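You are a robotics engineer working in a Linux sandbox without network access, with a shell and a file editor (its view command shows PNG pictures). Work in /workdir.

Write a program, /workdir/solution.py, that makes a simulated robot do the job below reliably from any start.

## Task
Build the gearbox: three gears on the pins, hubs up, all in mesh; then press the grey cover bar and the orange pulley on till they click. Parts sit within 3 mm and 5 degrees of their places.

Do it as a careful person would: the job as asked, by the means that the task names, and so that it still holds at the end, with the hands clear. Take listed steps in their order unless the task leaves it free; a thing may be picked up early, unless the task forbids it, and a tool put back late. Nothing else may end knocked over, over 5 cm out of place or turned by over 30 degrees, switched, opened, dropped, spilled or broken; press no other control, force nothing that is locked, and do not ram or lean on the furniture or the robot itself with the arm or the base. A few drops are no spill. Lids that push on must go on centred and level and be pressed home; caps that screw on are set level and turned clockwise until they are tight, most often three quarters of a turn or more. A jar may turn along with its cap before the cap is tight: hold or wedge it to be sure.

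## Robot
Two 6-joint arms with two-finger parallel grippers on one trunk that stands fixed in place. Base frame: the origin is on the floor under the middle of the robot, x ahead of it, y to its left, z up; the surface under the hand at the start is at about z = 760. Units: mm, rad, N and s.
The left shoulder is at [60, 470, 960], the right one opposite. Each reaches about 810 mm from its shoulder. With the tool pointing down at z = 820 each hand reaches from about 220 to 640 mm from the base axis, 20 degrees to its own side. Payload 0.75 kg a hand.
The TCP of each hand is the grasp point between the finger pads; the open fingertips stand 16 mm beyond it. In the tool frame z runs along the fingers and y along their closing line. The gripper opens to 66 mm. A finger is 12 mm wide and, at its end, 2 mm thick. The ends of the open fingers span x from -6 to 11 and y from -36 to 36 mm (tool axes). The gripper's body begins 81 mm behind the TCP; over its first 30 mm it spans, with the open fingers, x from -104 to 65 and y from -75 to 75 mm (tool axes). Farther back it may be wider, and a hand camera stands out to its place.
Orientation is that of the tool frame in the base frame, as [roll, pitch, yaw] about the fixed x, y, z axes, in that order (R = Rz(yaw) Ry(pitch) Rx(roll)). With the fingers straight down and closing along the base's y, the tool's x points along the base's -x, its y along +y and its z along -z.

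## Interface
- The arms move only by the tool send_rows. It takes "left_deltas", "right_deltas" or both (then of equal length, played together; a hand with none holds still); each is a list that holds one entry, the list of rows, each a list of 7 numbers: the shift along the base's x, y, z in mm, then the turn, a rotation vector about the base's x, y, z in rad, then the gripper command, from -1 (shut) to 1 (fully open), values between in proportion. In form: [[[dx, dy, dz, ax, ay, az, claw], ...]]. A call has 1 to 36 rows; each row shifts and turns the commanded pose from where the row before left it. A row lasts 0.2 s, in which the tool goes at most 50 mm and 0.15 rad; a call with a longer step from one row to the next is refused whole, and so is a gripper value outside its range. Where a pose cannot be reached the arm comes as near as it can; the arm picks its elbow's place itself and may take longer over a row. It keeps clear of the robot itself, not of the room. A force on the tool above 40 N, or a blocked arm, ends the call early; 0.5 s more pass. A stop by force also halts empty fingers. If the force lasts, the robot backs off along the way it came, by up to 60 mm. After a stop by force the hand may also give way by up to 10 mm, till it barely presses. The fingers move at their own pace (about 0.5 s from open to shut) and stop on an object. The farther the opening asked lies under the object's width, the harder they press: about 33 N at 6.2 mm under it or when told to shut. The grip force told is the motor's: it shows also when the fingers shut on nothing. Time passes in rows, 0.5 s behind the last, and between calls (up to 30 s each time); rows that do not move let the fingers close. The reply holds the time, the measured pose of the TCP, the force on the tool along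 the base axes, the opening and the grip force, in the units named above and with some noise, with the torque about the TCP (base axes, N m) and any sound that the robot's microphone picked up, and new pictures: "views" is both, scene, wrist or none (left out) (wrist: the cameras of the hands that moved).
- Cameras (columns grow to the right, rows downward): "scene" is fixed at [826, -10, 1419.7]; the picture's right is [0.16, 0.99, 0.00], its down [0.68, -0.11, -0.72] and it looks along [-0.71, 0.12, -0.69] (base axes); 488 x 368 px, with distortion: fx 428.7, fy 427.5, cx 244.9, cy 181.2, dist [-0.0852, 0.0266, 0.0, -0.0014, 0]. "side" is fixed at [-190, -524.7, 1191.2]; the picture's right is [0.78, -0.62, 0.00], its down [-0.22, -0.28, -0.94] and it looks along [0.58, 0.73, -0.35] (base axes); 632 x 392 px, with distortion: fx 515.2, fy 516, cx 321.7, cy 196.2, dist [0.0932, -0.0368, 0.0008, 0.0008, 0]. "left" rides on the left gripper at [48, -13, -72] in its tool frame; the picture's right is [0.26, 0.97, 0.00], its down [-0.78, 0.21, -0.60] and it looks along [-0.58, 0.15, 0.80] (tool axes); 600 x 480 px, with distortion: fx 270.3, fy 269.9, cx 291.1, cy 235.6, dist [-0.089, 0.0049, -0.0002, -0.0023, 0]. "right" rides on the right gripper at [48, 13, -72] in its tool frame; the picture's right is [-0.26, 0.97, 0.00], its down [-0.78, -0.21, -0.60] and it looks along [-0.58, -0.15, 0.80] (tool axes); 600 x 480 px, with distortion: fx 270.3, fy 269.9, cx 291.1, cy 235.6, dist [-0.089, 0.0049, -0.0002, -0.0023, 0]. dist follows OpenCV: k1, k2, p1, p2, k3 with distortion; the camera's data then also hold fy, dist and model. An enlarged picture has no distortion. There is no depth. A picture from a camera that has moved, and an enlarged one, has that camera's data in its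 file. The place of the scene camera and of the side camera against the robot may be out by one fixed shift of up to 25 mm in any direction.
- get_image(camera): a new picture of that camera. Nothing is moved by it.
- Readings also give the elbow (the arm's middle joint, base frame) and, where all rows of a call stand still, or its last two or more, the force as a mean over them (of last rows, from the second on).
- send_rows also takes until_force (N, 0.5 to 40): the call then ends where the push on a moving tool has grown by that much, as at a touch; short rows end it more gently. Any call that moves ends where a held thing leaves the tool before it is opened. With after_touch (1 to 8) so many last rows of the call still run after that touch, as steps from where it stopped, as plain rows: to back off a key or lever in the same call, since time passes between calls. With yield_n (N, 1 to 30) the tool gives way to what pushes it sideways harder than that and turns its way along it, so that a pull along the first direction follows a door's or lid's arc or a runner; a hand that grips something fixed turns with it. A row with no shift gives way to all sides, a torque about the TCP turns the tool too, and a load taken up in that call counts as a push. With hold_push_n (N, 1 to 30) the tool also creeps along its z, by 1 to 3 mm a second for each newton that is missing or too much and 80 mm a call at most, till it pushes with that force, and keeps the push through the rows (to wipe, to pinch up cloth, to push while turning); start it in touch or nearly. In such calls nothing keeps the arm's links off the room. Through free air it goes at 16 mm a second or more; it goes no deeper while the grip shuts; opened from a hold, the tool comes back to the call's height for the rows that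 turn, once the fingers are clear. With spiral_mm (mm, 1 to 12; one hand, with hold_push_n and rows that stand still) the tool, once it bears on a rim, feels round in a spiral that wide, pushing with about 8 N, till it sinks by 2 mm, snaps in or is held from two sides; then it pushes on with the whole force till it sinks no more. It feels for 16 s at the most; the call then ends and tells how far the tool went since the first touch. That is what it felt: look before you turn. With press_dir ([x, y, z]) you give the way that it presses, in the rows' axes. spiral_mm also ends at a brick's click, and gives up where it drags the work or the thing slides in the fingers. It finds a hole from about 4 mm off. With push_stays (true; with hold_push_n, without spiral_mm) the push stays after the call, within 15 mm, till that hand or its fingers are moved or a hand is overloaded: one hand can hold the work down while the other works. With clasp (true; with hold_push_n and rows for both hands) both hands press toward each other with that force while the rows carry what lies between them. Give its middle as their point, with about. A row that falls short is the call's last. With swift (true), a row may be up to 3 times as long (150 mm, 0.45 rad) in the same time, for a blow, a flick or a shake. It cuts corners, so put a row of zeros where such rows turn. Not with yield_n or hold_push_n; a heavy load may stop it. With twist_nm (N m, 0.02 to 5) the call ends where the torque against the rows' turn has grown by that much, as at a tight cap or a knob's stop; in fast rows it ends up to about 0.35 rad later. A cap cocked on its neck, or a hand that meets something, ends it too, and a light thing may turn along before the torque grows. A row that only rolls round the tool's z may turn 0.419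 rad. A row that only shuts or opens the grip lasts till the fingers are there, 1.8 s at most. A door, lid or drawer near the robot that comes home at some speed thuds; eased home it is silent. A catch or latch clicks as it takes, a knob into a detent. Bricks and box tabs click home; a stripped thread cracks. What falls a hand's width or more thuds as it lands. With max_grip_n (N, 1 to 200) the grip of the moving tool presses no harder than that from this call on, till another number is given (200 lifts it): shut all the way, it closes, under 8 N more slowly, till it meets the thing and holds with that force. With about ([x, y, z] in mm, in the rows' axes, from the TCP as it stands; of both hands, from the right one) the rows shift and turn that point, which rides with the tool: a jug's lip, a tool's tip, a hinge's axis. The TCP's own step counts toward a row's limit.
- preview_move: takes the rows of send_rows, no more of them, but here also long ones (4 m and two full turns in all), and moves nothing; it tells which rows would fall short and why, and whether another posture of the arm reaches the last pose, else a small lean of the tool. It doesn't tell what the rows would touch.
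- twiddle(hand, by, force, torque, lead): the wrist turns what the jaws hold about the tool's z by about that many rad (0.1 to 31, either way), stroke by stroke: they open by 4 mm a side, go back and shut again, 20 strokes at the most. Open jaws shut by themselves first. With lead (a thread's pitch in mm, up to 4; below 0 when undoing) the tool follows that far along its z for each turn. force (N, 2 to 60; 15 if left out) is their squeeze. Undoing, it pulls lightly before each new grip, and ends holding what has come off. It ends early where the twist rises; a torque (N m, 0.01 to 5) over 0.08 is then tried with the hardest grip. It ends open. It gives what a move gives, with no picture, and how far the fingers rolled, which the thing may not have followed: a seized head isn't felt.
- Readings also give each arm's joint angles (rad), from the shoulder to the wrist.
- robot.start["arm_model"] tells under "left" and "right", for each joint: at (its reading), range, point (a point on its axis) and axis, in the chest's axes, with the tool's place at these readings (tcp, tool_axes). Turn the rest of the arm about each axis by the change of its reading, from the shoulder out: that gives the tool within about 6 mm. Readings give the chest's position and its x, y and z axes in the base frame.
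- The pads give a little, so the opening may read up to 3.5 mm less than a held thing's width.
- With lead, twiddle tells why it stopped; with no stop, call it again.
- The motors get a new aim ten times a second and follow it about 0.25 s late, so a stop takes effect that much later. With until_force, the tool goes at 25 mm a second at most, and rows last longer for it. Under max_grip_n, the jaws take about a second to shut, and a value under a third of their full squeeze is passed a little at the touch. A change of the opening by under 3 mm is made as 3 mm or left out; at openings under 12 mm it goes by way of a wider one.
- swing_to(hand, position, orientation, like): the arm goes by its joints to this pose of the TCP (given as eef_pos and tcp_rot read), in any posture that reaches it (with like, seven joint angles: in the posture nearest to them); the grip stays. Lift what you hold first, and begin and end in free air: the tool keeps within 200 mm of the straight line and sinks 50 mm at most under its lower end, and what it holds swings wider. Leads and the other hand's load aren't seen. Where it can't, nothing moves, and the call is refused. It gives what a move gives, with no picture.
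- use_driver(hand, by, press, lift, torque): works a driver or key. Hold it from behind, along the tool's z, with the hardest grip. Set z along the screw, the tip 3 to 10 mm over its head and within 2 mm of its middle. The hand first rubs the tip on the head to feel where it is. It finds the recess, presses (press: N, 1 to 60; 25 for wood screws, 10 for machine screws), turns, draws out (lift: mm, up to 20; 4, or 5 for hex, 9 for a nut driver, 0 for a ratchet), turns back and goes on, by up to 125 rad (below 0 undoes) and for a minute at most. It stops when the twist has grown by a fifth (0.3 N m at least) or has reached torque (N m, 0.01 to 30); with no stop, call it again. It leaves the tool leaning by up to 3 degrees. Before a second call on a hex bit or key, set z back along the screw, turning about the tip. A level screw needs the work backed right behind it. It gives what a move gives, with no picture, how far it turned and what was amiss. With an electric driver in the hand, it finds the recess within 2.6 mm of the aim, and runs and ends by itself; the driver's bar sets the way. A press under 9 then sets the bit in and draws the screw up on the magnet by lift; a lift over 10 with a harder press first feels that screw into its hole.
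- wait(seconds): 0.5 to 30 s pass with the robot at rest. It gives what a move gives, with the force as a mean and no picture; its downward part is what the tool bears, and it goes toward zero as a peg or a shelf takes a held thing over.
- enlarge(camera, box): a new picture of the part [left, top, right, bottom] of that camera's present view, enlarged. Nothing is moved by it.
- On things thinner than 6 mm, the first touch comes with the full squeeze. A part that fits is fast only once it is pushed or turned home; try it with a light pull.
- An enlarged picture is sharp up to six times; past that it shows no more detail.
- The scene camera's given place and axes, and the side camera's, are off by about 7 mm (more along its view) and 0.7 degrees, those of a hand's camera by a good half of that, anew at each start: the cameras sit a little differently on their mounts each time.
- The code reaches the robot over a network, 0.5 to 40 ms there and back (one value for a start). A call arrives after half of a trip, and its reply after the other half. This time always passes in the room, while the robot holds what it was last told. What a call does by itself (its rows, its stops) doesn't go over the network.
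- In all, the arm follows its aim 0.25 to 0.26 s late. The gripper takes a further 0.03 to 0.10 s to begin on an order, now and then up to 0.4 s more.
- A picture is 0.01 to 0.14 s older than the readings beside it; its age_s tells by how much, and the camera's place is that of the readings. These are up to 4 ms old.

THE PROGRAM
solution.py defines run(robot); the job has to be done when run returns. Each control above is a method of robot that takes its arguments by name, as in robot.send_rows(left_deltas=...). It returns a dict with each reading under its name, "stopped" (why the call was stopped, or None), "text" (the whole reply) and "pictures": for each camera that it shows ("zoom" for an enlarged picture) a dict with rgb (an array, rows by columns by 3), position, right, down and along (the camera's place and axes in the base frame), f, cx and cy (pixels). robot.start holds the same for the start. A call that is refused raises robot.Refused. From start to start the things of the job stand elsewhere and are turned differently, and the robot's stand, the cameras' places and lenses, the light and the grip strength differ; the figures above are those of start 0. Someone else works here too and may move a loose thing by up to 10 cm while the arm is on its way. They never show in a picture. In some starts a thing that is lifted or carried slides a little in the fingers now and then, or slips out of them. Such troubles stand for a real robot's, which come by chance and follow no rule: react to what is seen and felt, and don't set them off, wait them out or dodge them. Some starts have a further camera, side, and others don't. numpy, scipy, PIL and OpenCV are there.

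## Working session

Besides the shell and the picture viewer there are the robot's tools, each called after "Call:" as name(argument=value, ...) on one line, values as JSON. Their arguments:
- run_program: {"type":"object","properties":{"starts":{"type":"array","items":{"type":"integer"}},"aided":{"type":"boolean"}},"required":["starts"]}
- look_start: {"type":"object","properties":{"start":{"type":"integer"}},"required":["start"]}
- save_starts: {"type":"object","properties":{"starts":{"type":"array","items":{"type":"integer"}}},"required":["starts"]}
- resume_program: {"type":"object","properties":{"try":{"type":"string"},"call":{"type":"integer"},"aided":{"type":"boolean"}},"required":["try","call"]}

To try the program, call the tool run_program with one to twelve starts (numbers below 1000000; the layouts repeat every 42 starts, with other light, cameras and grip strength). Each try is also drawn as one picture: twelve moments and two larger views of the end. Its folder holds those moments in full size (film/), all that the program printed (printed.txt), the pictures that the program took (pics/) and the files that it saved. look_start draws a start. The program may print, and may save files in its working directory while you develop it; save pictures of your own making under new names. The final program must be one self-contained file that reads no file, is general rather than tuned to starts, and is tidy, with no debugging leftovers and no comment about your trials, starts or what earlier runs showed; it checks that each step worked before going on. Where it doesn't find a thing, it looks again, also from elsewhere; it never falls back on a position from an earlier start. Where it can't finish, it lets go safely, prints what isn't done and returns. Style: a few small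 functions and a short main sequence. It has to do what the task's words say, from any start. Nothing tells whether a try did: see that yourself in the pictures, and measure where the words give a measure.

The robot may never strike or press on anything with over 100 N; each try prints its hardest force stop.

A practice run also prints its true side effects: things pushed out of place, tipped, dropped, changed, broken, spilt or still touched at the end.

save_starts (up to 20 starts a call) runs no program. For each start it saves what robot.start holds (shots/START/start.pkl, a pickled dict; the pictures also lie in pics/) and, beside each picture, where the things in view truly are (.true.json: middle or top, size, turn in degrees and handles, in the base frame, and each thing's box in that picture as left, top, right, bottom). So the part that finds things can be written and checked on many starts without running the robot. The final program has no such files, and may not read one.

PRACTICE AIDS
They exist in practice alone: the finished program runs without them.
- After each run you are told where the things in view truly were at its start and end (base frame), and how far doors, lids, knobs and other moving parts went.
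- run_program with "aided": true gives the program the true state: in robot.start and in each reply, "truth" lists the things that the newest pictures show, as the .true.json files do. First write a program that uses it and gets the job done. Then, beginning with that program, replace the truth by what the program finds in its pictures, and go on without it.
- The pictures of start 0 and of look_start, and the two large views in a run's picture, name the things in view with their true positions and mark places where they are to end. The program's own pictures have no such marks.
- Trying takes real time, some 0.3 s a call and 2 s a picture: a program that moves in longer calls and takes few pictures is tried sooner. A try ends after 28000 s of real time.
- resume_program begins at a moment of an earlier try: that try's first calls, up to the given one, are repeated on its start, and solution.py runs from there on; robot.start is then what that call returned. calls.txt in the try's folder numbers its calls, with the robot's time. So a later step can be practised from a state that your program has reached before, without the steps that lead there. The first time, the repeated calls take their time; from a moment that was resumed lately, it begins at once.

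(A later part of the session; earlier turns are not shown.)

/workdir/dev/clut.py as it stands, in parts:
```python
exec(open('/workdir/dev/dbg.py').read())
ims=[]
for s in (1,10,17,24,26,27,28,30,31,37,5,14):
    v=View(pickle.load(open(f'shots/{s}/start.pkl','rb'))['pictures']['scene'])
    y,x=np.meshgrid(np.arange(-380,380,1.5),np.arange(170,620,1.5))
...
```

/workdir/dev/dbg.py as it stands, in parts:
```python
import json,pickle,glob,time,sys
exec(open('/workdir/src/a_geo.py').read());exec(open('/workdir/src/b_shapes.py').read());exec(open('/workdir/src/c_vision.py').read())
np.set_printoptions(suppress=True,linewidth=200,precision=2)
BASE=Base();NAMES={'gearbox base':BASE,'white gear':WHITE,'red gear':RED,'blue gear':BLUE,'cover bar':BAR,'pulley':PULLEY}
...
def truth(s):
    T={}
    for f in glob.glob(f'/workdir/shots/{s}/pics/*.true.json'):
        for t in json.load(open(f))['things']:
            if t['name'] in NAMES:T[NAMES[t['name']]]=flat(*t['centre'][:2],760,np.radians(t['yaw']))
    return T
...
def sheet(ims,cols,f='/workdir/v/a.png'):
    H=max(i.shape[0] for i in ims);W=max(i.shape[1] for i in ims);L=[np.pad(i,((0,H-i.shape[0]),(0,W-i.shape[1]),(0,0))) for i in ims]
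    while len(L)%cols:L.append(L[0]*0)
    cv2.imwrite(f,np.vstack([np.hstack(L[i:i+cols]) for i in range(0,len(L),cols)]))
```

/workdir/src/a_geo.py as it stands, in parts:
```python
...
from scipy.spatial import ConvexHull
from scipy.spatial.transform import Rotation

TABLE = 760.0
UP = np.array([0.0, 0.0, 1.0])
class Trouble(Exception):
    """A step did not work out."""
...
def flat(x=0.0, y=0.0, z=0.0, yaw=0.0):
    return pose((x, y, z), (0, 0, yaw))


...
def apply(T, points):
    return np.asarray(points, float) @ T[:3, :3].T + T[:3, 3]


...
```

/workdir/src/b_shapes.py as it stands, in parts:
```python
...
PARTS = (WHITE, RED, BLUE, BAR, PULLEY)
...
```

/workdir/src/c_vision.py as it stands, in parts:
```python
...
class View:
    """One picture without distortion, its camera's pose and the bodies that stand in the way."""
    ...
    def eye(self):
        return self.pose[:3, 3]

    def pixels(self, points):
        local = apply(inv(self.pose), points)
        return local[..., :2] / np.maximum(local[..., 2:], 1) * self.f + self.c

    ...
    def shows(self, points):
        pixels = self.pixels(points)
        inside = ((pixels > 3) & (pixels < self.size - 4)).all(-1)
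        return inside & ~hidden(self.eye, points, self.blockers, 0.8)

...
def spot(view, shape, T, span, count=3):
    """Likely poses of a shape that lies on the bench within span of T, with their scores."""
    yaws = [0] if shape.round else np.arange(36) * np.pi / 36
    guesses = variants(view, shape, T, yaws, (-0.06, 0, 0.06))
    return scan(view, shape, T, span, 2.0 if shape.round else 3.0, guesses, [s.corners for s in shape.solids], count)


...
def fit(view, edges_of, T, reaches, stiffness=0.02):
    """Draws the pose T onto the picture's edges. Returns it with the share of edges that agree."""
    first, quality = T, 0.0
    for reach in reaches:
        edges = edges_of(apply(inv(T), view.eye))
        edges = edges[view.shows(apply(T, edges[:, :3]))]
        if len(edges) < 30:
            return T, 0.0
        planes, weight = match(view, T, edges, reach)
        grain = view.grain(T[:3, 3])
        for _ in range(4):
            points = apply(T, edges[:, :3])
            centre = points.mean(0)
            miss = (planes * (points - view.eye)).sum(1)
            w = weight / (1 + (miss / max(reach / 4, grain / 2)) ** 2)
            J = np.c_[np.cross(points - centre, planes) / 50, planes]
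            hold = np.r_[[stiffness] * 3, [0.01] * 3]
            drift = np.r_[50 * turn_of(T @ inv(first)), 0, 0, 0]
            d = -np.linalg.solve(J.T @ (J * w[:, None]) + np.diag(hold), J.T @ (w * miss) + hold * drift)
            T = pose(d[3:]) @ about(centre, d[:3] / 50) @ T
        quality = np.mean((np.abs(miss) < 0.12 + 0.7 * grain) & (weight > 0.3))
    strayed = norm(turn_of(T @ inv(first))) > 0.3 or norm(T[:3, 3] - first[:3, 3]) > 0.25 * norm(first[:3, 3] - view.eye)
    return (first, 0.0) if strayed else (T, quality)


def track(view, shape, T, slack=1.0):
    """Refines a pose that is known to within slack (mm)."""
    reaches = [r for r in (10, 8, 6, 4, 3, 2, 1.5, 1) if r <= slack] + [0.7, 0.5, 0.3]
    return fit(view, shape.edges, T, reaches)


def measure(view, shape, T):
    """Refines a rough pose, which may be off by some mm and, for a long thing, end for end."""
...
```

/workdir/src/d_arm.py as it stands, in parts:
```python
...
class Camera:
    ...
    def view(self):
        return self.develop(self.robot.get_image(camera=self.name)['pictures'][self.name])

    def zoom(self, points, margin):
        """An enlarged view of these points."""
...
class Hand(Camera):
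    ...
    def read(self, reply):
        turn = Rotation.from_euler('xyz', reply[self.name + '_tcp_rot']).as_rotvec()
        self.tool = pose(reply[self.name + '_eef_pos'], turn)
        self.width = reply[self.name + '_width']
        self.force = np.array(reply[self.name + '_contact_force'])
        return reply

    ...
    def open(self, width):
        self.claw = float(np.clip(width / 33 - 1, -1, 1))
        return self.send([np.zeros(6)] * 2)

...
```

View /workdir/v/a.png

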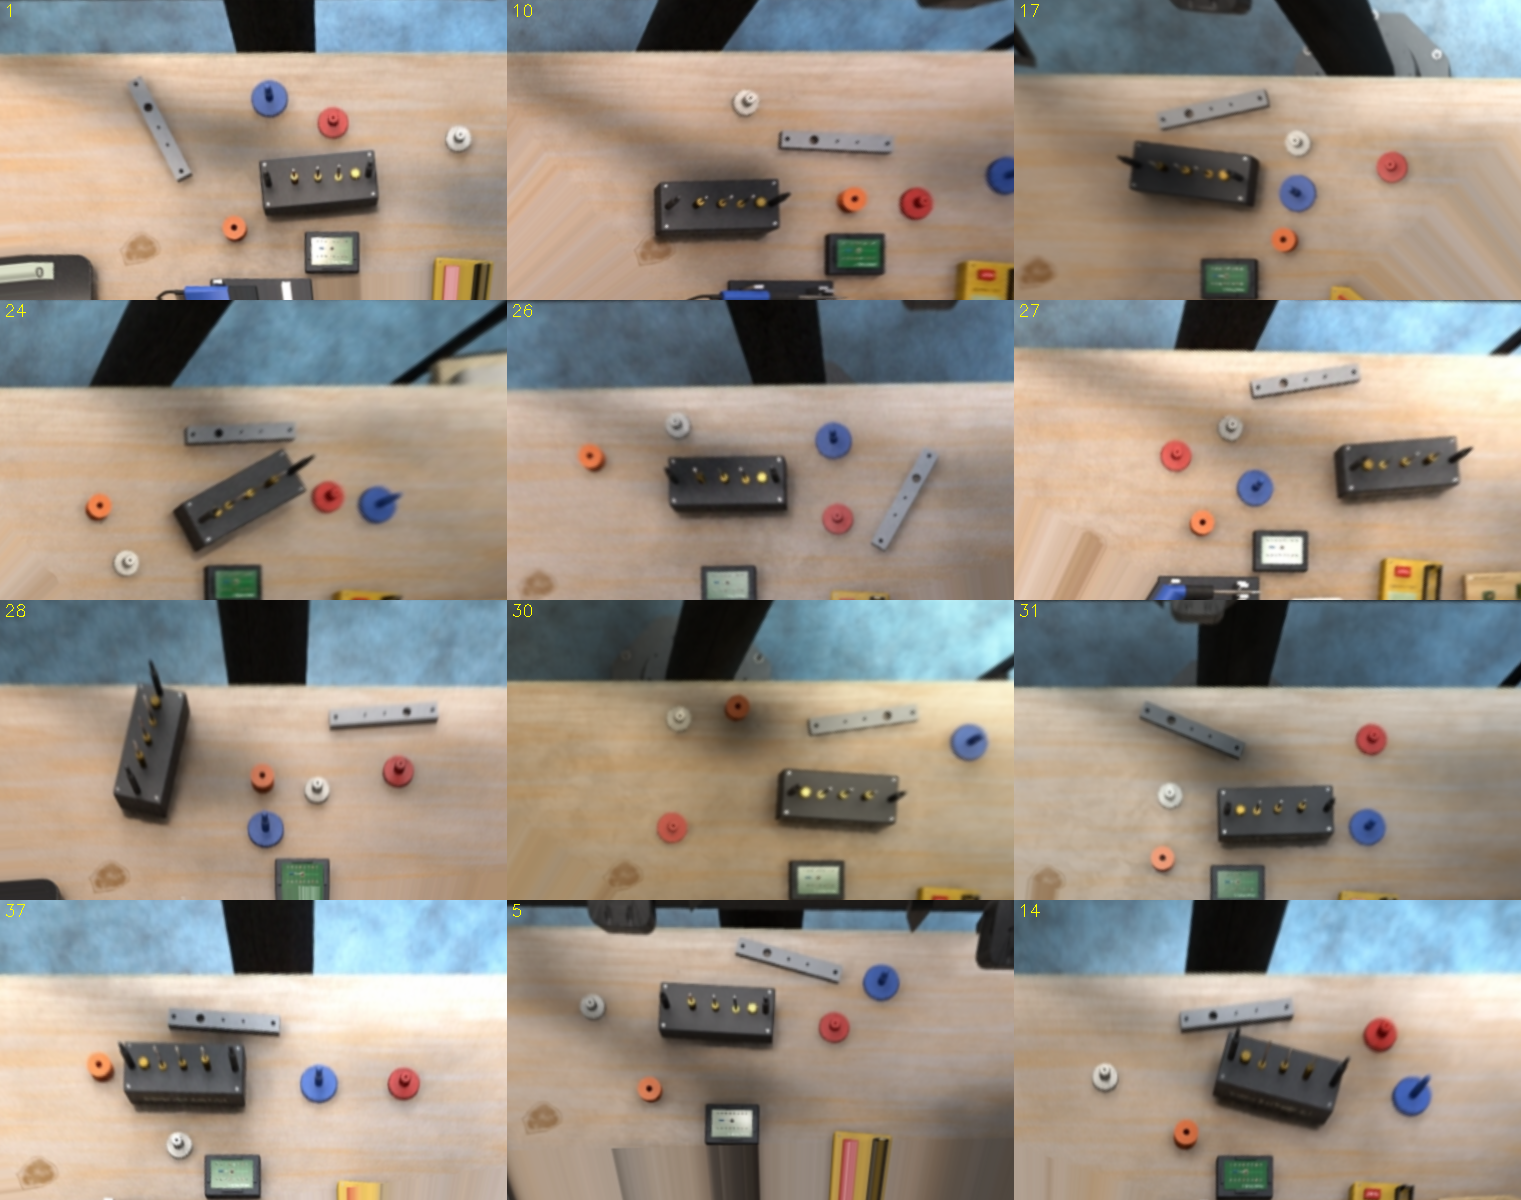

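```bash
cd /workdir && python3 - <<'EOF'
s=open('src/c_vision.py').read()
s=s.replace('''        quality = np.mean((np.abs(miss) < 0.12 + 0.7 * grain) & (weight > 0.3))
''','''        agree = (np.abs(miss) < 0.12 + 0.7 * grain) & (weight > 0.3)
        quality = agree.mean()
''')
s+='''def find(camera, shape, T, span, plausible=lambda guess: True):
    """Searches the camera's view around T for a shape; returns its pose or None."""
    guesses = [guess for _, guess in spot(camera.view(), shape, T, span, 40) if plausible(guess)]
    for guess in guesses[:4]:
        found, quality = measure(camera.zoom(apply(guess, shape.corners), 14), shape, guess)
        if quality > 0.55:
            return found
    return None


def follow(view, shape, T):
    """The pose of a thing that was at T a moment ago."""
    found = track(view, shape, T, 1.5)
    if found[1] < 0.65:
        shifts = () if shape.round else (-8, -4, 0, 4, 8)
        others = [track(view, shape, T @ flat(x), 4) for x in shifts] or [measure(view, shape, T)]
        found = max([found] + others, key=lambda result: result[1])
    if found[1] < 0.45:
        raise Trouble(f'the {shape.name} is not where it was')
    return found[0]


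class BenchMap:
    """Where a view shows the bare bench, as distances in mm from its rim and from anything on it."""

    def __init__(self, view):
        y, x = np.meshgrid(np.arange(-450.0, 450, 3), np.arange(150.0, 650, 3))
        points = np.dstack([x, y, TABLE + 0 * x])
        colours = cv2.GaussianBlur(view.colours(view.pixels(points)), (0, 0), 1.0)
        light = colours.mean(2)
        hue = colours / (light[..., None] + 1)
        middle = (abs(x - 400) < 90) & (abs(y) < 250)
        bare = view.shows(points) & (light > 0.5 * np.median(light[middle]))
        bare &= norm(hue - np.median(hue[middle], axis=0), axis=2) < 0.2
        bare = cv2.morphologyEx(bare.astype(np.uint8), cv2.MORPH_OPEN, np.ones((5, 5)))
        contours, _ = cv2.findContours(bare, cv2.RETR_EXTERNAL, cv2.CHAIN_APPROX_SIMPLE)
        whole = cv2.fillPoly(0 * bare, [cv2.convexHull(c) for c in contours if cv2.contourArea(c) > 2000], 1)
        self.inside, self.free = (3 * cv2.distanceTransform(mask, cv2.DIST_L2, 5) for mask in (whole, bare))

    @staticmethod
    def at(grid, points):
        cells = ((np.reshape(points, (-1, 3))[:, :2] - (150, -450)) / 3).clip(0, np.array(grid.shape) - 1).astype(int)
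        return grid[cells[:, 0], cells[:, 1]].min()


'''
open('src/c_vision.py','w').write(s)
EOF
cat > dev/t5.py <<'EOF'
exec(open('/workdir/dev/dbg.py').read())
ims=[]
for s in range(40):
    v=View(pickle.load(open(f'shots/{s}/start.pkl','rb'))['pictures']['scene']);m=BenchMap(v);T=truth(s)
    y,x=np.meshgrid(np.arange(-450.,450,3),np.arange(150.,650,3))
    im=v.colours(v.pixels(np.dstack([x,y,760+0*x])))[:,:,::-1].astype(np.uint8).copy()
    im[m.free==0]//=3;im[(m.inside>0)&(m.inside<5)]=(0,255,0)
    cv2.putText(im,str(s),(4,16),0,.55,(0,255,255),1);ims.append(im)
    out=[]
    for sh in (BASE,)+PARTS:
        G=[g for _,g in spot(v,sh,flat(400,0,TABLE),(210,380),40) if m.at(m.inside,g[:3,3])>18]
        out.append(next((i for i,g in enumerate(G) if norm(g[:2,3]-T[sh][:2,3])<50),-1))
    if any(out):print(s,out)
sheet(ims,5)
EOF
time python3 dev/t5.py
```

```text
3 [0, -1, 19, 14, 0, 11]
4 [0, 1, 2, -1, 6, -1]
8 [0, 0, 0, 0, 4, 0]
10 [0, 0, 0, 20, 0, 0]
11 [2, 26, 0, 0, 5, 0]
14 [0, 0, 14, 0, 0, 0]
16 [0, 0, 5, 22, 0, -1]
20 [0, 14, 0, 0, 0, 13]
25 [0, -1, -1, 15, 0, 20]
28 [0, 0, 0, 0, 1, 0]
32 [0, 25, 36, -1, 0, 2]
35 [0, 0, 0, 0, 10, 0]
36 [0, -1, 32, 29, -1, 27]
real	0m15.690s
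user	0m14.511s
sys	0m1.035s
```

View /workdir/v/a.png

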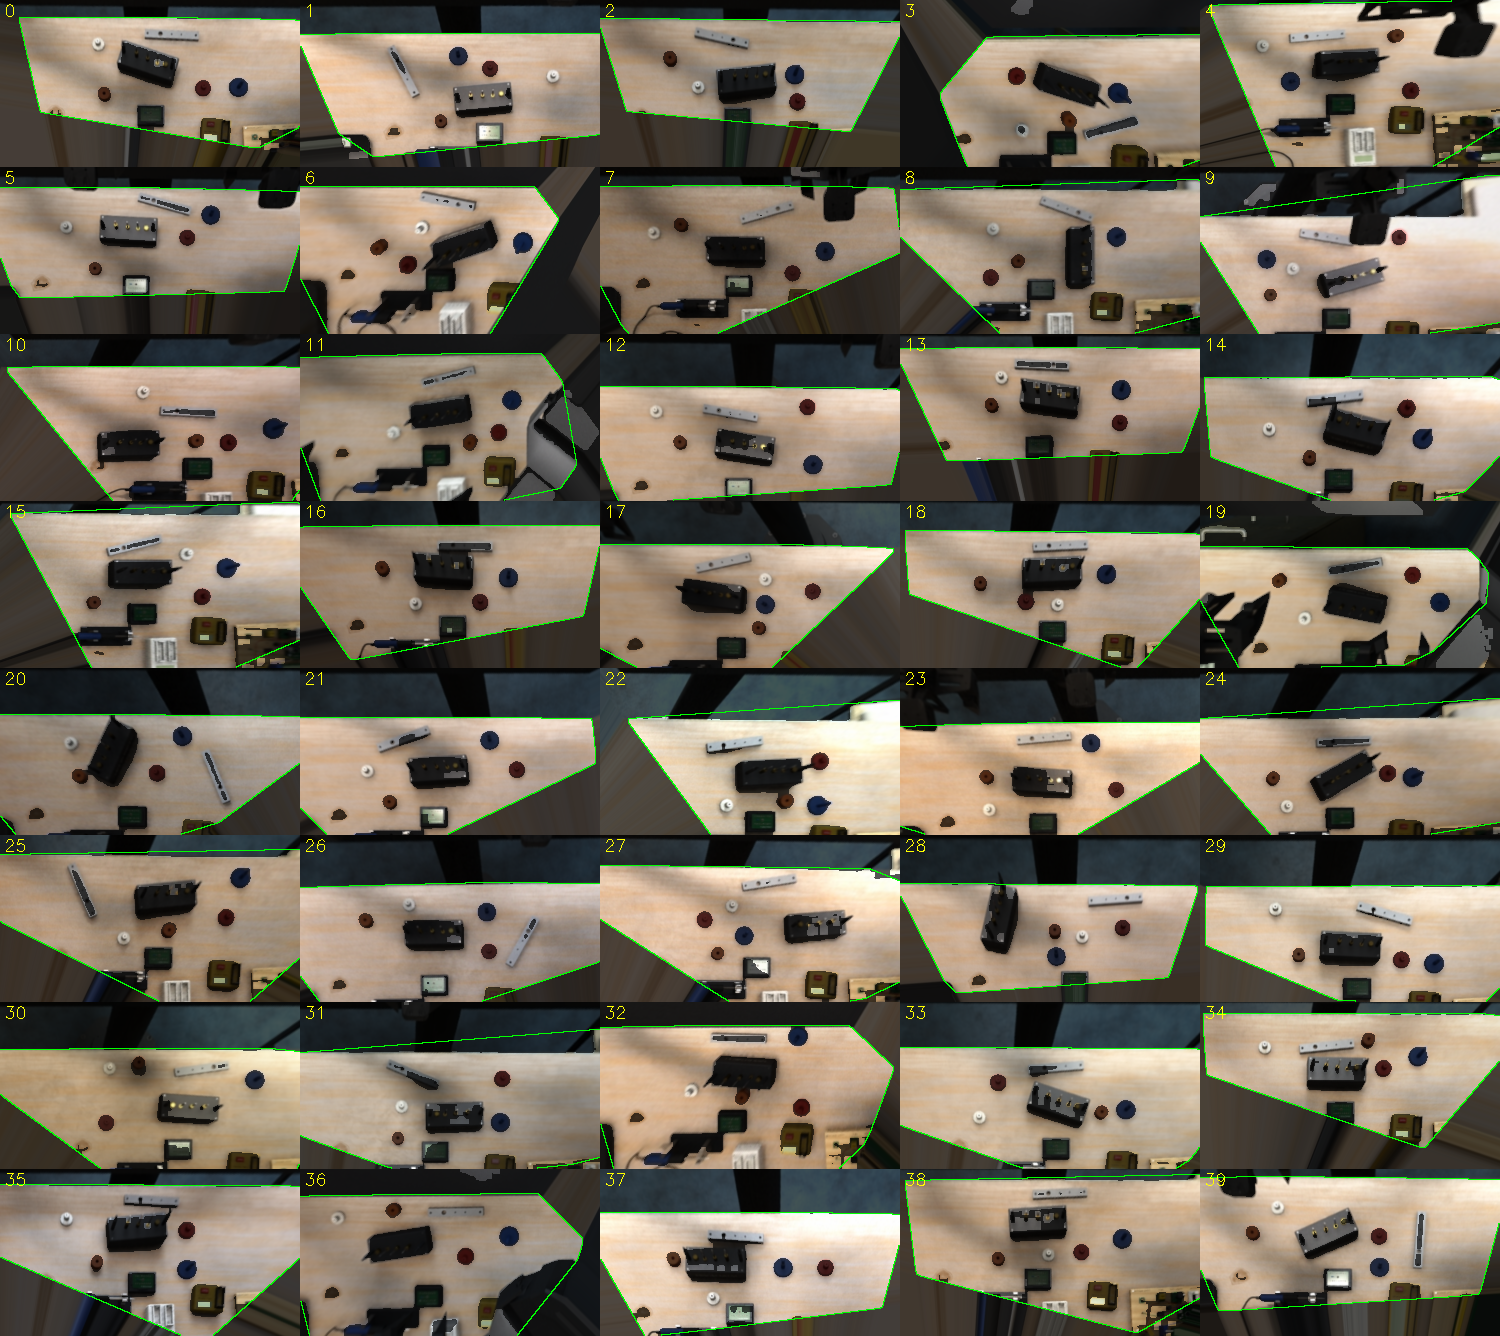

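```bash
cd /workdir && python3 - <<'EOF'
s=open('src/c_vision.py').read()
a=s.index("class BenchMap:")
s=s[:a]+'''class BenchMap:
    """Where a view shows the bare bench, and how its near edge runs."""

    def __init__(self, view):
        y, x = np.meshgrid(np.arange(-450.0, 450, 3), np.arange(120.0, 650, 3))
        points = np.dstack([x, y, TABLE + 0 * x])
        colours = cv2.GaussianBlur(view.colours(view.pixels(points)), (0, 0), 1.0)
        light = colours.mean(2)
        hue = colours / (light[..., None] + 1)
        middle = (abs(x - 400) < 90) & (abs(y) < 250)
        bare = view.shows(points) & (light > 0.5 * np.median(light[middle]))
        bare &= norm(hue - np.median(hue[middle], axis=0), axis=2) < 0.2
        bare = cv2.morphologyEx(bare.astype(np.uint8), cv2.MORPH_OPEN, np.ones((9, 9)))
        self.slope, self.edge = siegelslopes(x[bare.argmax(0), 0][50:250], y[0, 50:250])
        self.gaps = 3 * cv2.distanceTransform(bare, cv2.DIST_L2, 5)

    def inside(self, T):
        """How far a pose lies behind the near edge."""
        return T[0, 3] - self.edge - self.slope * T[1, 3]

    def room(self, points):
        """How far these points are from anything that is not bare bench."""
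        cells = ((points[:, :2] - (120, -450)) / 3).clip(0, np.array(self.gaps.shape) - 1).astype(int)
        return self.gaps[cells[:, 0], cells[:, 1]].min()


'''
open('src/c_vision.py','w').write(s)
s=open('src/a_geo.py').read()
s=s.replace("from scipy.spatial.transform import Rotation\n","from scipy.spatial.transform import Rotation\nfrom scipy.stats import siegelslopes\n")
open('src/a_geo.py','w').write(s)
EOF
cat > dev/t5.py <<'EOF'
exec(open('/workdir/dev/dbg.py').read())
for s in range(40):
    v=View(pickle.load(open(f'shots/{s}/start.pkl','rb'))['pictures']['scene']);m=BenchMap(v);T=truth(s)
    out=[];err=[]
    for sh in (BASE,)+PARTS:
        G=[g for _,g in spot(v,sh,flat(400,0,TABLE),(210,380),40) if m.inside(g)>18]
        out.append(next((i for i,g in enumerate(G) if norm(g[:2,3]-T[sh][:2,3])<75),-1));err.append((G[0][:3,3]-T[sh][:3,3]).round().astype(int).tolist())
    print(s,v.eye.round(),f'edge {m.edge:.0f} {m.slope:.2f}',out if any(out) else '',err[:4])
EOF
time python3 dev/t5.py; cat dev/t1.py
```

```text
0 [ 826.  -10. 1420.] edge 201 0.00  [[6, -12, 0], [-27, -15, -39], [-23, -13, -39], [-22, -13, -39]]
1 [ 796.  106. 1525.] edge 249 0.00  [[6, 0, 0], [-23, -1, -46], [-23, -5, -46], [-21, -5, -46]]
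2 [ 853.  -64. 1362.] edge 212 0.02  [[15, -4, 0], [-20, -1, -36], [-14, 4, -36], [-15, 4, -36]]
3 [ -51. -435. 1354.] edge 258 0.00  [[24, 15, 0], [54, 40, -35], [51, 39, -35], [48, 44, -35]]
4 [ 507. -562. 1442.] edge 175 0.05 [0, 1, 0, 0, 0, 0] [[-26, -40, 39], [215, 89, 0], [-44, 36, -41], [-37, 34, -41]]
5 [ 717.    6. 1516.] edge 214 0.02  [[17, -5, 0], [-9, -6, -45], [-4, -5, -45], [-4, -4, -45]]
6 [-153.  525. 1333.] edge 207 0.00  [[22, -22, -33], [22, -26, -34], [20, -22, -34], [22, -20, -34]]
7 [ 694.  138. 1547.] edge 207 0.00  [[13, 2, 0], [-11, -11, -47], [-8, -5, -47], [-8, -4, -47]]
8 [ 635. -357. 1524.] edge 219 0.00  [[25, 5, 0], [2, 26, -46], [6, 23, -46], [7, 30, -46]]
9 [ 646. -425. 1529.] edge 298 0.01  [[4, -9, 0], [-11, 14, -46], [-13, 16, -46], [-11, 10, -46]]
10 [ 686. -391. 1421.] edge 249 0.00  [[6, 15, 0], [-17, 42, -39], [-11, 47, -39], [-13, 53, -39]]
11 [ -29.  412. 1537.] edge 210 -0.02 [0, 1, 0, 0, 0, 0] [[41, -30, -45], [-106, 372, 46], [37, -30, -46], [37, -33, -46]]
12 [ 780.   26. 1543.] edge 309 0.00  [[42, 4, 45], [-13, -9, -47], [-9, 3, -47], [-5, 3, -47]]
13 [ 823.   57. 1382.] edge 192 0.00  [[-3, 4, 0], [-35, -3, -37], [-30, 0, -37], [-31, 0, -37]]
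14 [ 946. -205. 1330.] edge 282 0.00  [[26, -11, 32], [-46, 3, -34], [-48, 18, -34], [-43, 19, -34]]
15 [ 553. -531. 1397.] edge 189 0.01  [[-6, 3, 0], [-19, 41, -38], [-16, 40, -38], [-18, 40, -38]]
16 [ 851.  107. 1369.] edge 225 0.00  [[-13, -8, 0], [-47, -16, -36], [-49, -12, -36], [-49, -11, -36]]
17 [ 642.  336. 1498.] edge 282 0.00  [[-7, -18, 0], [-27, -38, -44], [-24, -34, -44], [-23, -37, -44]]
18 [ 834. -184. 1380.] edge 244 0.01  [[-2, -11, 0], [-32, 3, -37], [-31, 0, -37], [-30, 4, -37]]
19 [ -13.  336. 1552.] edge 130 -0.00  [[0, 3, 0], [29, -20, -47], [27, -16, -47], [26, -15, -47]]
20 [ 775.  344. 1436.] edge 291 0.00  [[-2, -15, 0], [-32, -42, -40], [-26, -35, -40], [-28, -32, -40]]
21 [ 828.  204. 1486.] edge 300 0.00  [[2, -12, 0], [-27, -28, -43], [-26, -23, -43], [-26, -23, -43]]
22 [ 704. -469. 1333.] edge 306 0.01  [[11, 11, 0], [-6, 37, -34], [-6, 43, -34], [-2, 42, -34]]
23 [ 739.  207. 1572.] edge 315 -0.01  [[21, 17, 0], [1, 0, -48], [-3, 5, -48], [-4, 4, -48]]
24 [ 779. -469. 1392.] edge 300 -0.00  [[5, -4, 0], [-18, 28, -38], [-22, 27, -38], [-22, 26, -38]]
25 [ 815. -264. 1438.] edge 213 0.01  [[-31, 8, 0], [-54, 22, -40], [-54, 27, -40], [-58, 30, -40]]
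26 [ 792.  154. 1536.] edge 297 -0.01  [[4, -12, 0], [-23, -26, -46], [-23, -19, -46], [-24, -23, -46]]
27 [ 727. -244. 1493.] edge 249 0.03  [[5, 1, 0], [-22, 18, -44], [-21, 16, -44], [-19, 17, -44]]
28 [ 948.   54. 1334.] edge 300 -0.00 [0, 0, 0, 0, 1, 0] [[7, 8, 0], [-38, 4, -34], [-35, 5, -34], [-34, 4, -34]]
29 [ 856. -168. 1459.] edge 303 0.00  [[12, 1, 0], [-21, 2, -42], [-14, 19, -42], [-13, 21, -42]]
30 [ 677. -241. 1573.] edge 294 0.00  [[-4, 13, 0], [-24, 30, -48], [-23, 29, -48], [-23, 32, -48]]
31 [ 784. -118. 1542.] edge 300 0.00  [[3, -12, 0], [-22, -4, -47], [-20, -4, -47], [-20, -4, -47]]
32 [-179.  428. 1398.] edge 219 0.00  [[1, -14, 0], [42, -46, -38], [38, -38, -38], [36, -37, -38]]
33 [ 838. -147. 1502.] edge 288 0.00  [[-5, 0, 0], [-34, 4, -44], [-37, 5, -44], [-33, 13, -44]]
34 [ 801. -212. 1378.] edge 186 0.00  [[-9, 0, 0], [-40, 13, -37], [-37, 17, -37], [-37, 16, -37]]
35 [ 840. -285. 1319.] edge 201 0.00  [[2, 1, 0], [-31, 25, -33], [-29, 27, -33], [-26, 26, -33]]
36 [ -96.  330. 1522.] edge 228 -0.00 [0, -1, 0, 0, 0, 27] [[26, -28, 0], [53, 495, 45], [57, -44, -45], [53, -42, -45]]
37 [ 923.   82. 1393.] edge 282 0.00  [[22, 8, 36], [-43, -2, -38], [-44, 7, -38], [-44, 4, -38]]
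38 [ 797.  -83. 1457.] edge 183 0.00  [[-12, -2, 0], [-41, 3, -42], [-40, 3, -42], [-39, 4, -42]]
39 [ 784.   12. 1510.] edge 174 0.00  [[-15, -2, 0], [-47, -8, -45], [-40, 4, -45], [-35, 1, -45]]
exec(open('/workdir/dev/dbg.py').read())
t0=time.time()
for s in range(40):
    st=pickle.load(open(f'shots/{s}/start.pkl','rb'));tr=truth(s);v=View(st['pictures']['scene']);row=f'{s:2d} '
    for sh in (BASE,)+PARTS:
        f=spot(v,sh,flat(400,0,TABLE),(210,380),4)
        d=[norm((T[:3,3]+(T[:3,3]-v.eye)*(TABLE-T[2,3])/(T[2,3]-v.eye[2])-tr[sh][:3,3])[:2]) for _,T in f];k=[i for i in range(4) if d[i]<45]
        row+=f'{sh.name[0]} '+(f'{k[0]} {f[k[0]][0]:.2f}/{f[1 if k[0]==0 else 0][0]:.2f} {d[k[0]]:2.0f}' if k else f'- ----/{f[0][0]:.2f} --')+' | '
    print(row)
print(time.time()-t0)
real	0m14.307s
user	0m13.938s
sys	0m0.690s
```

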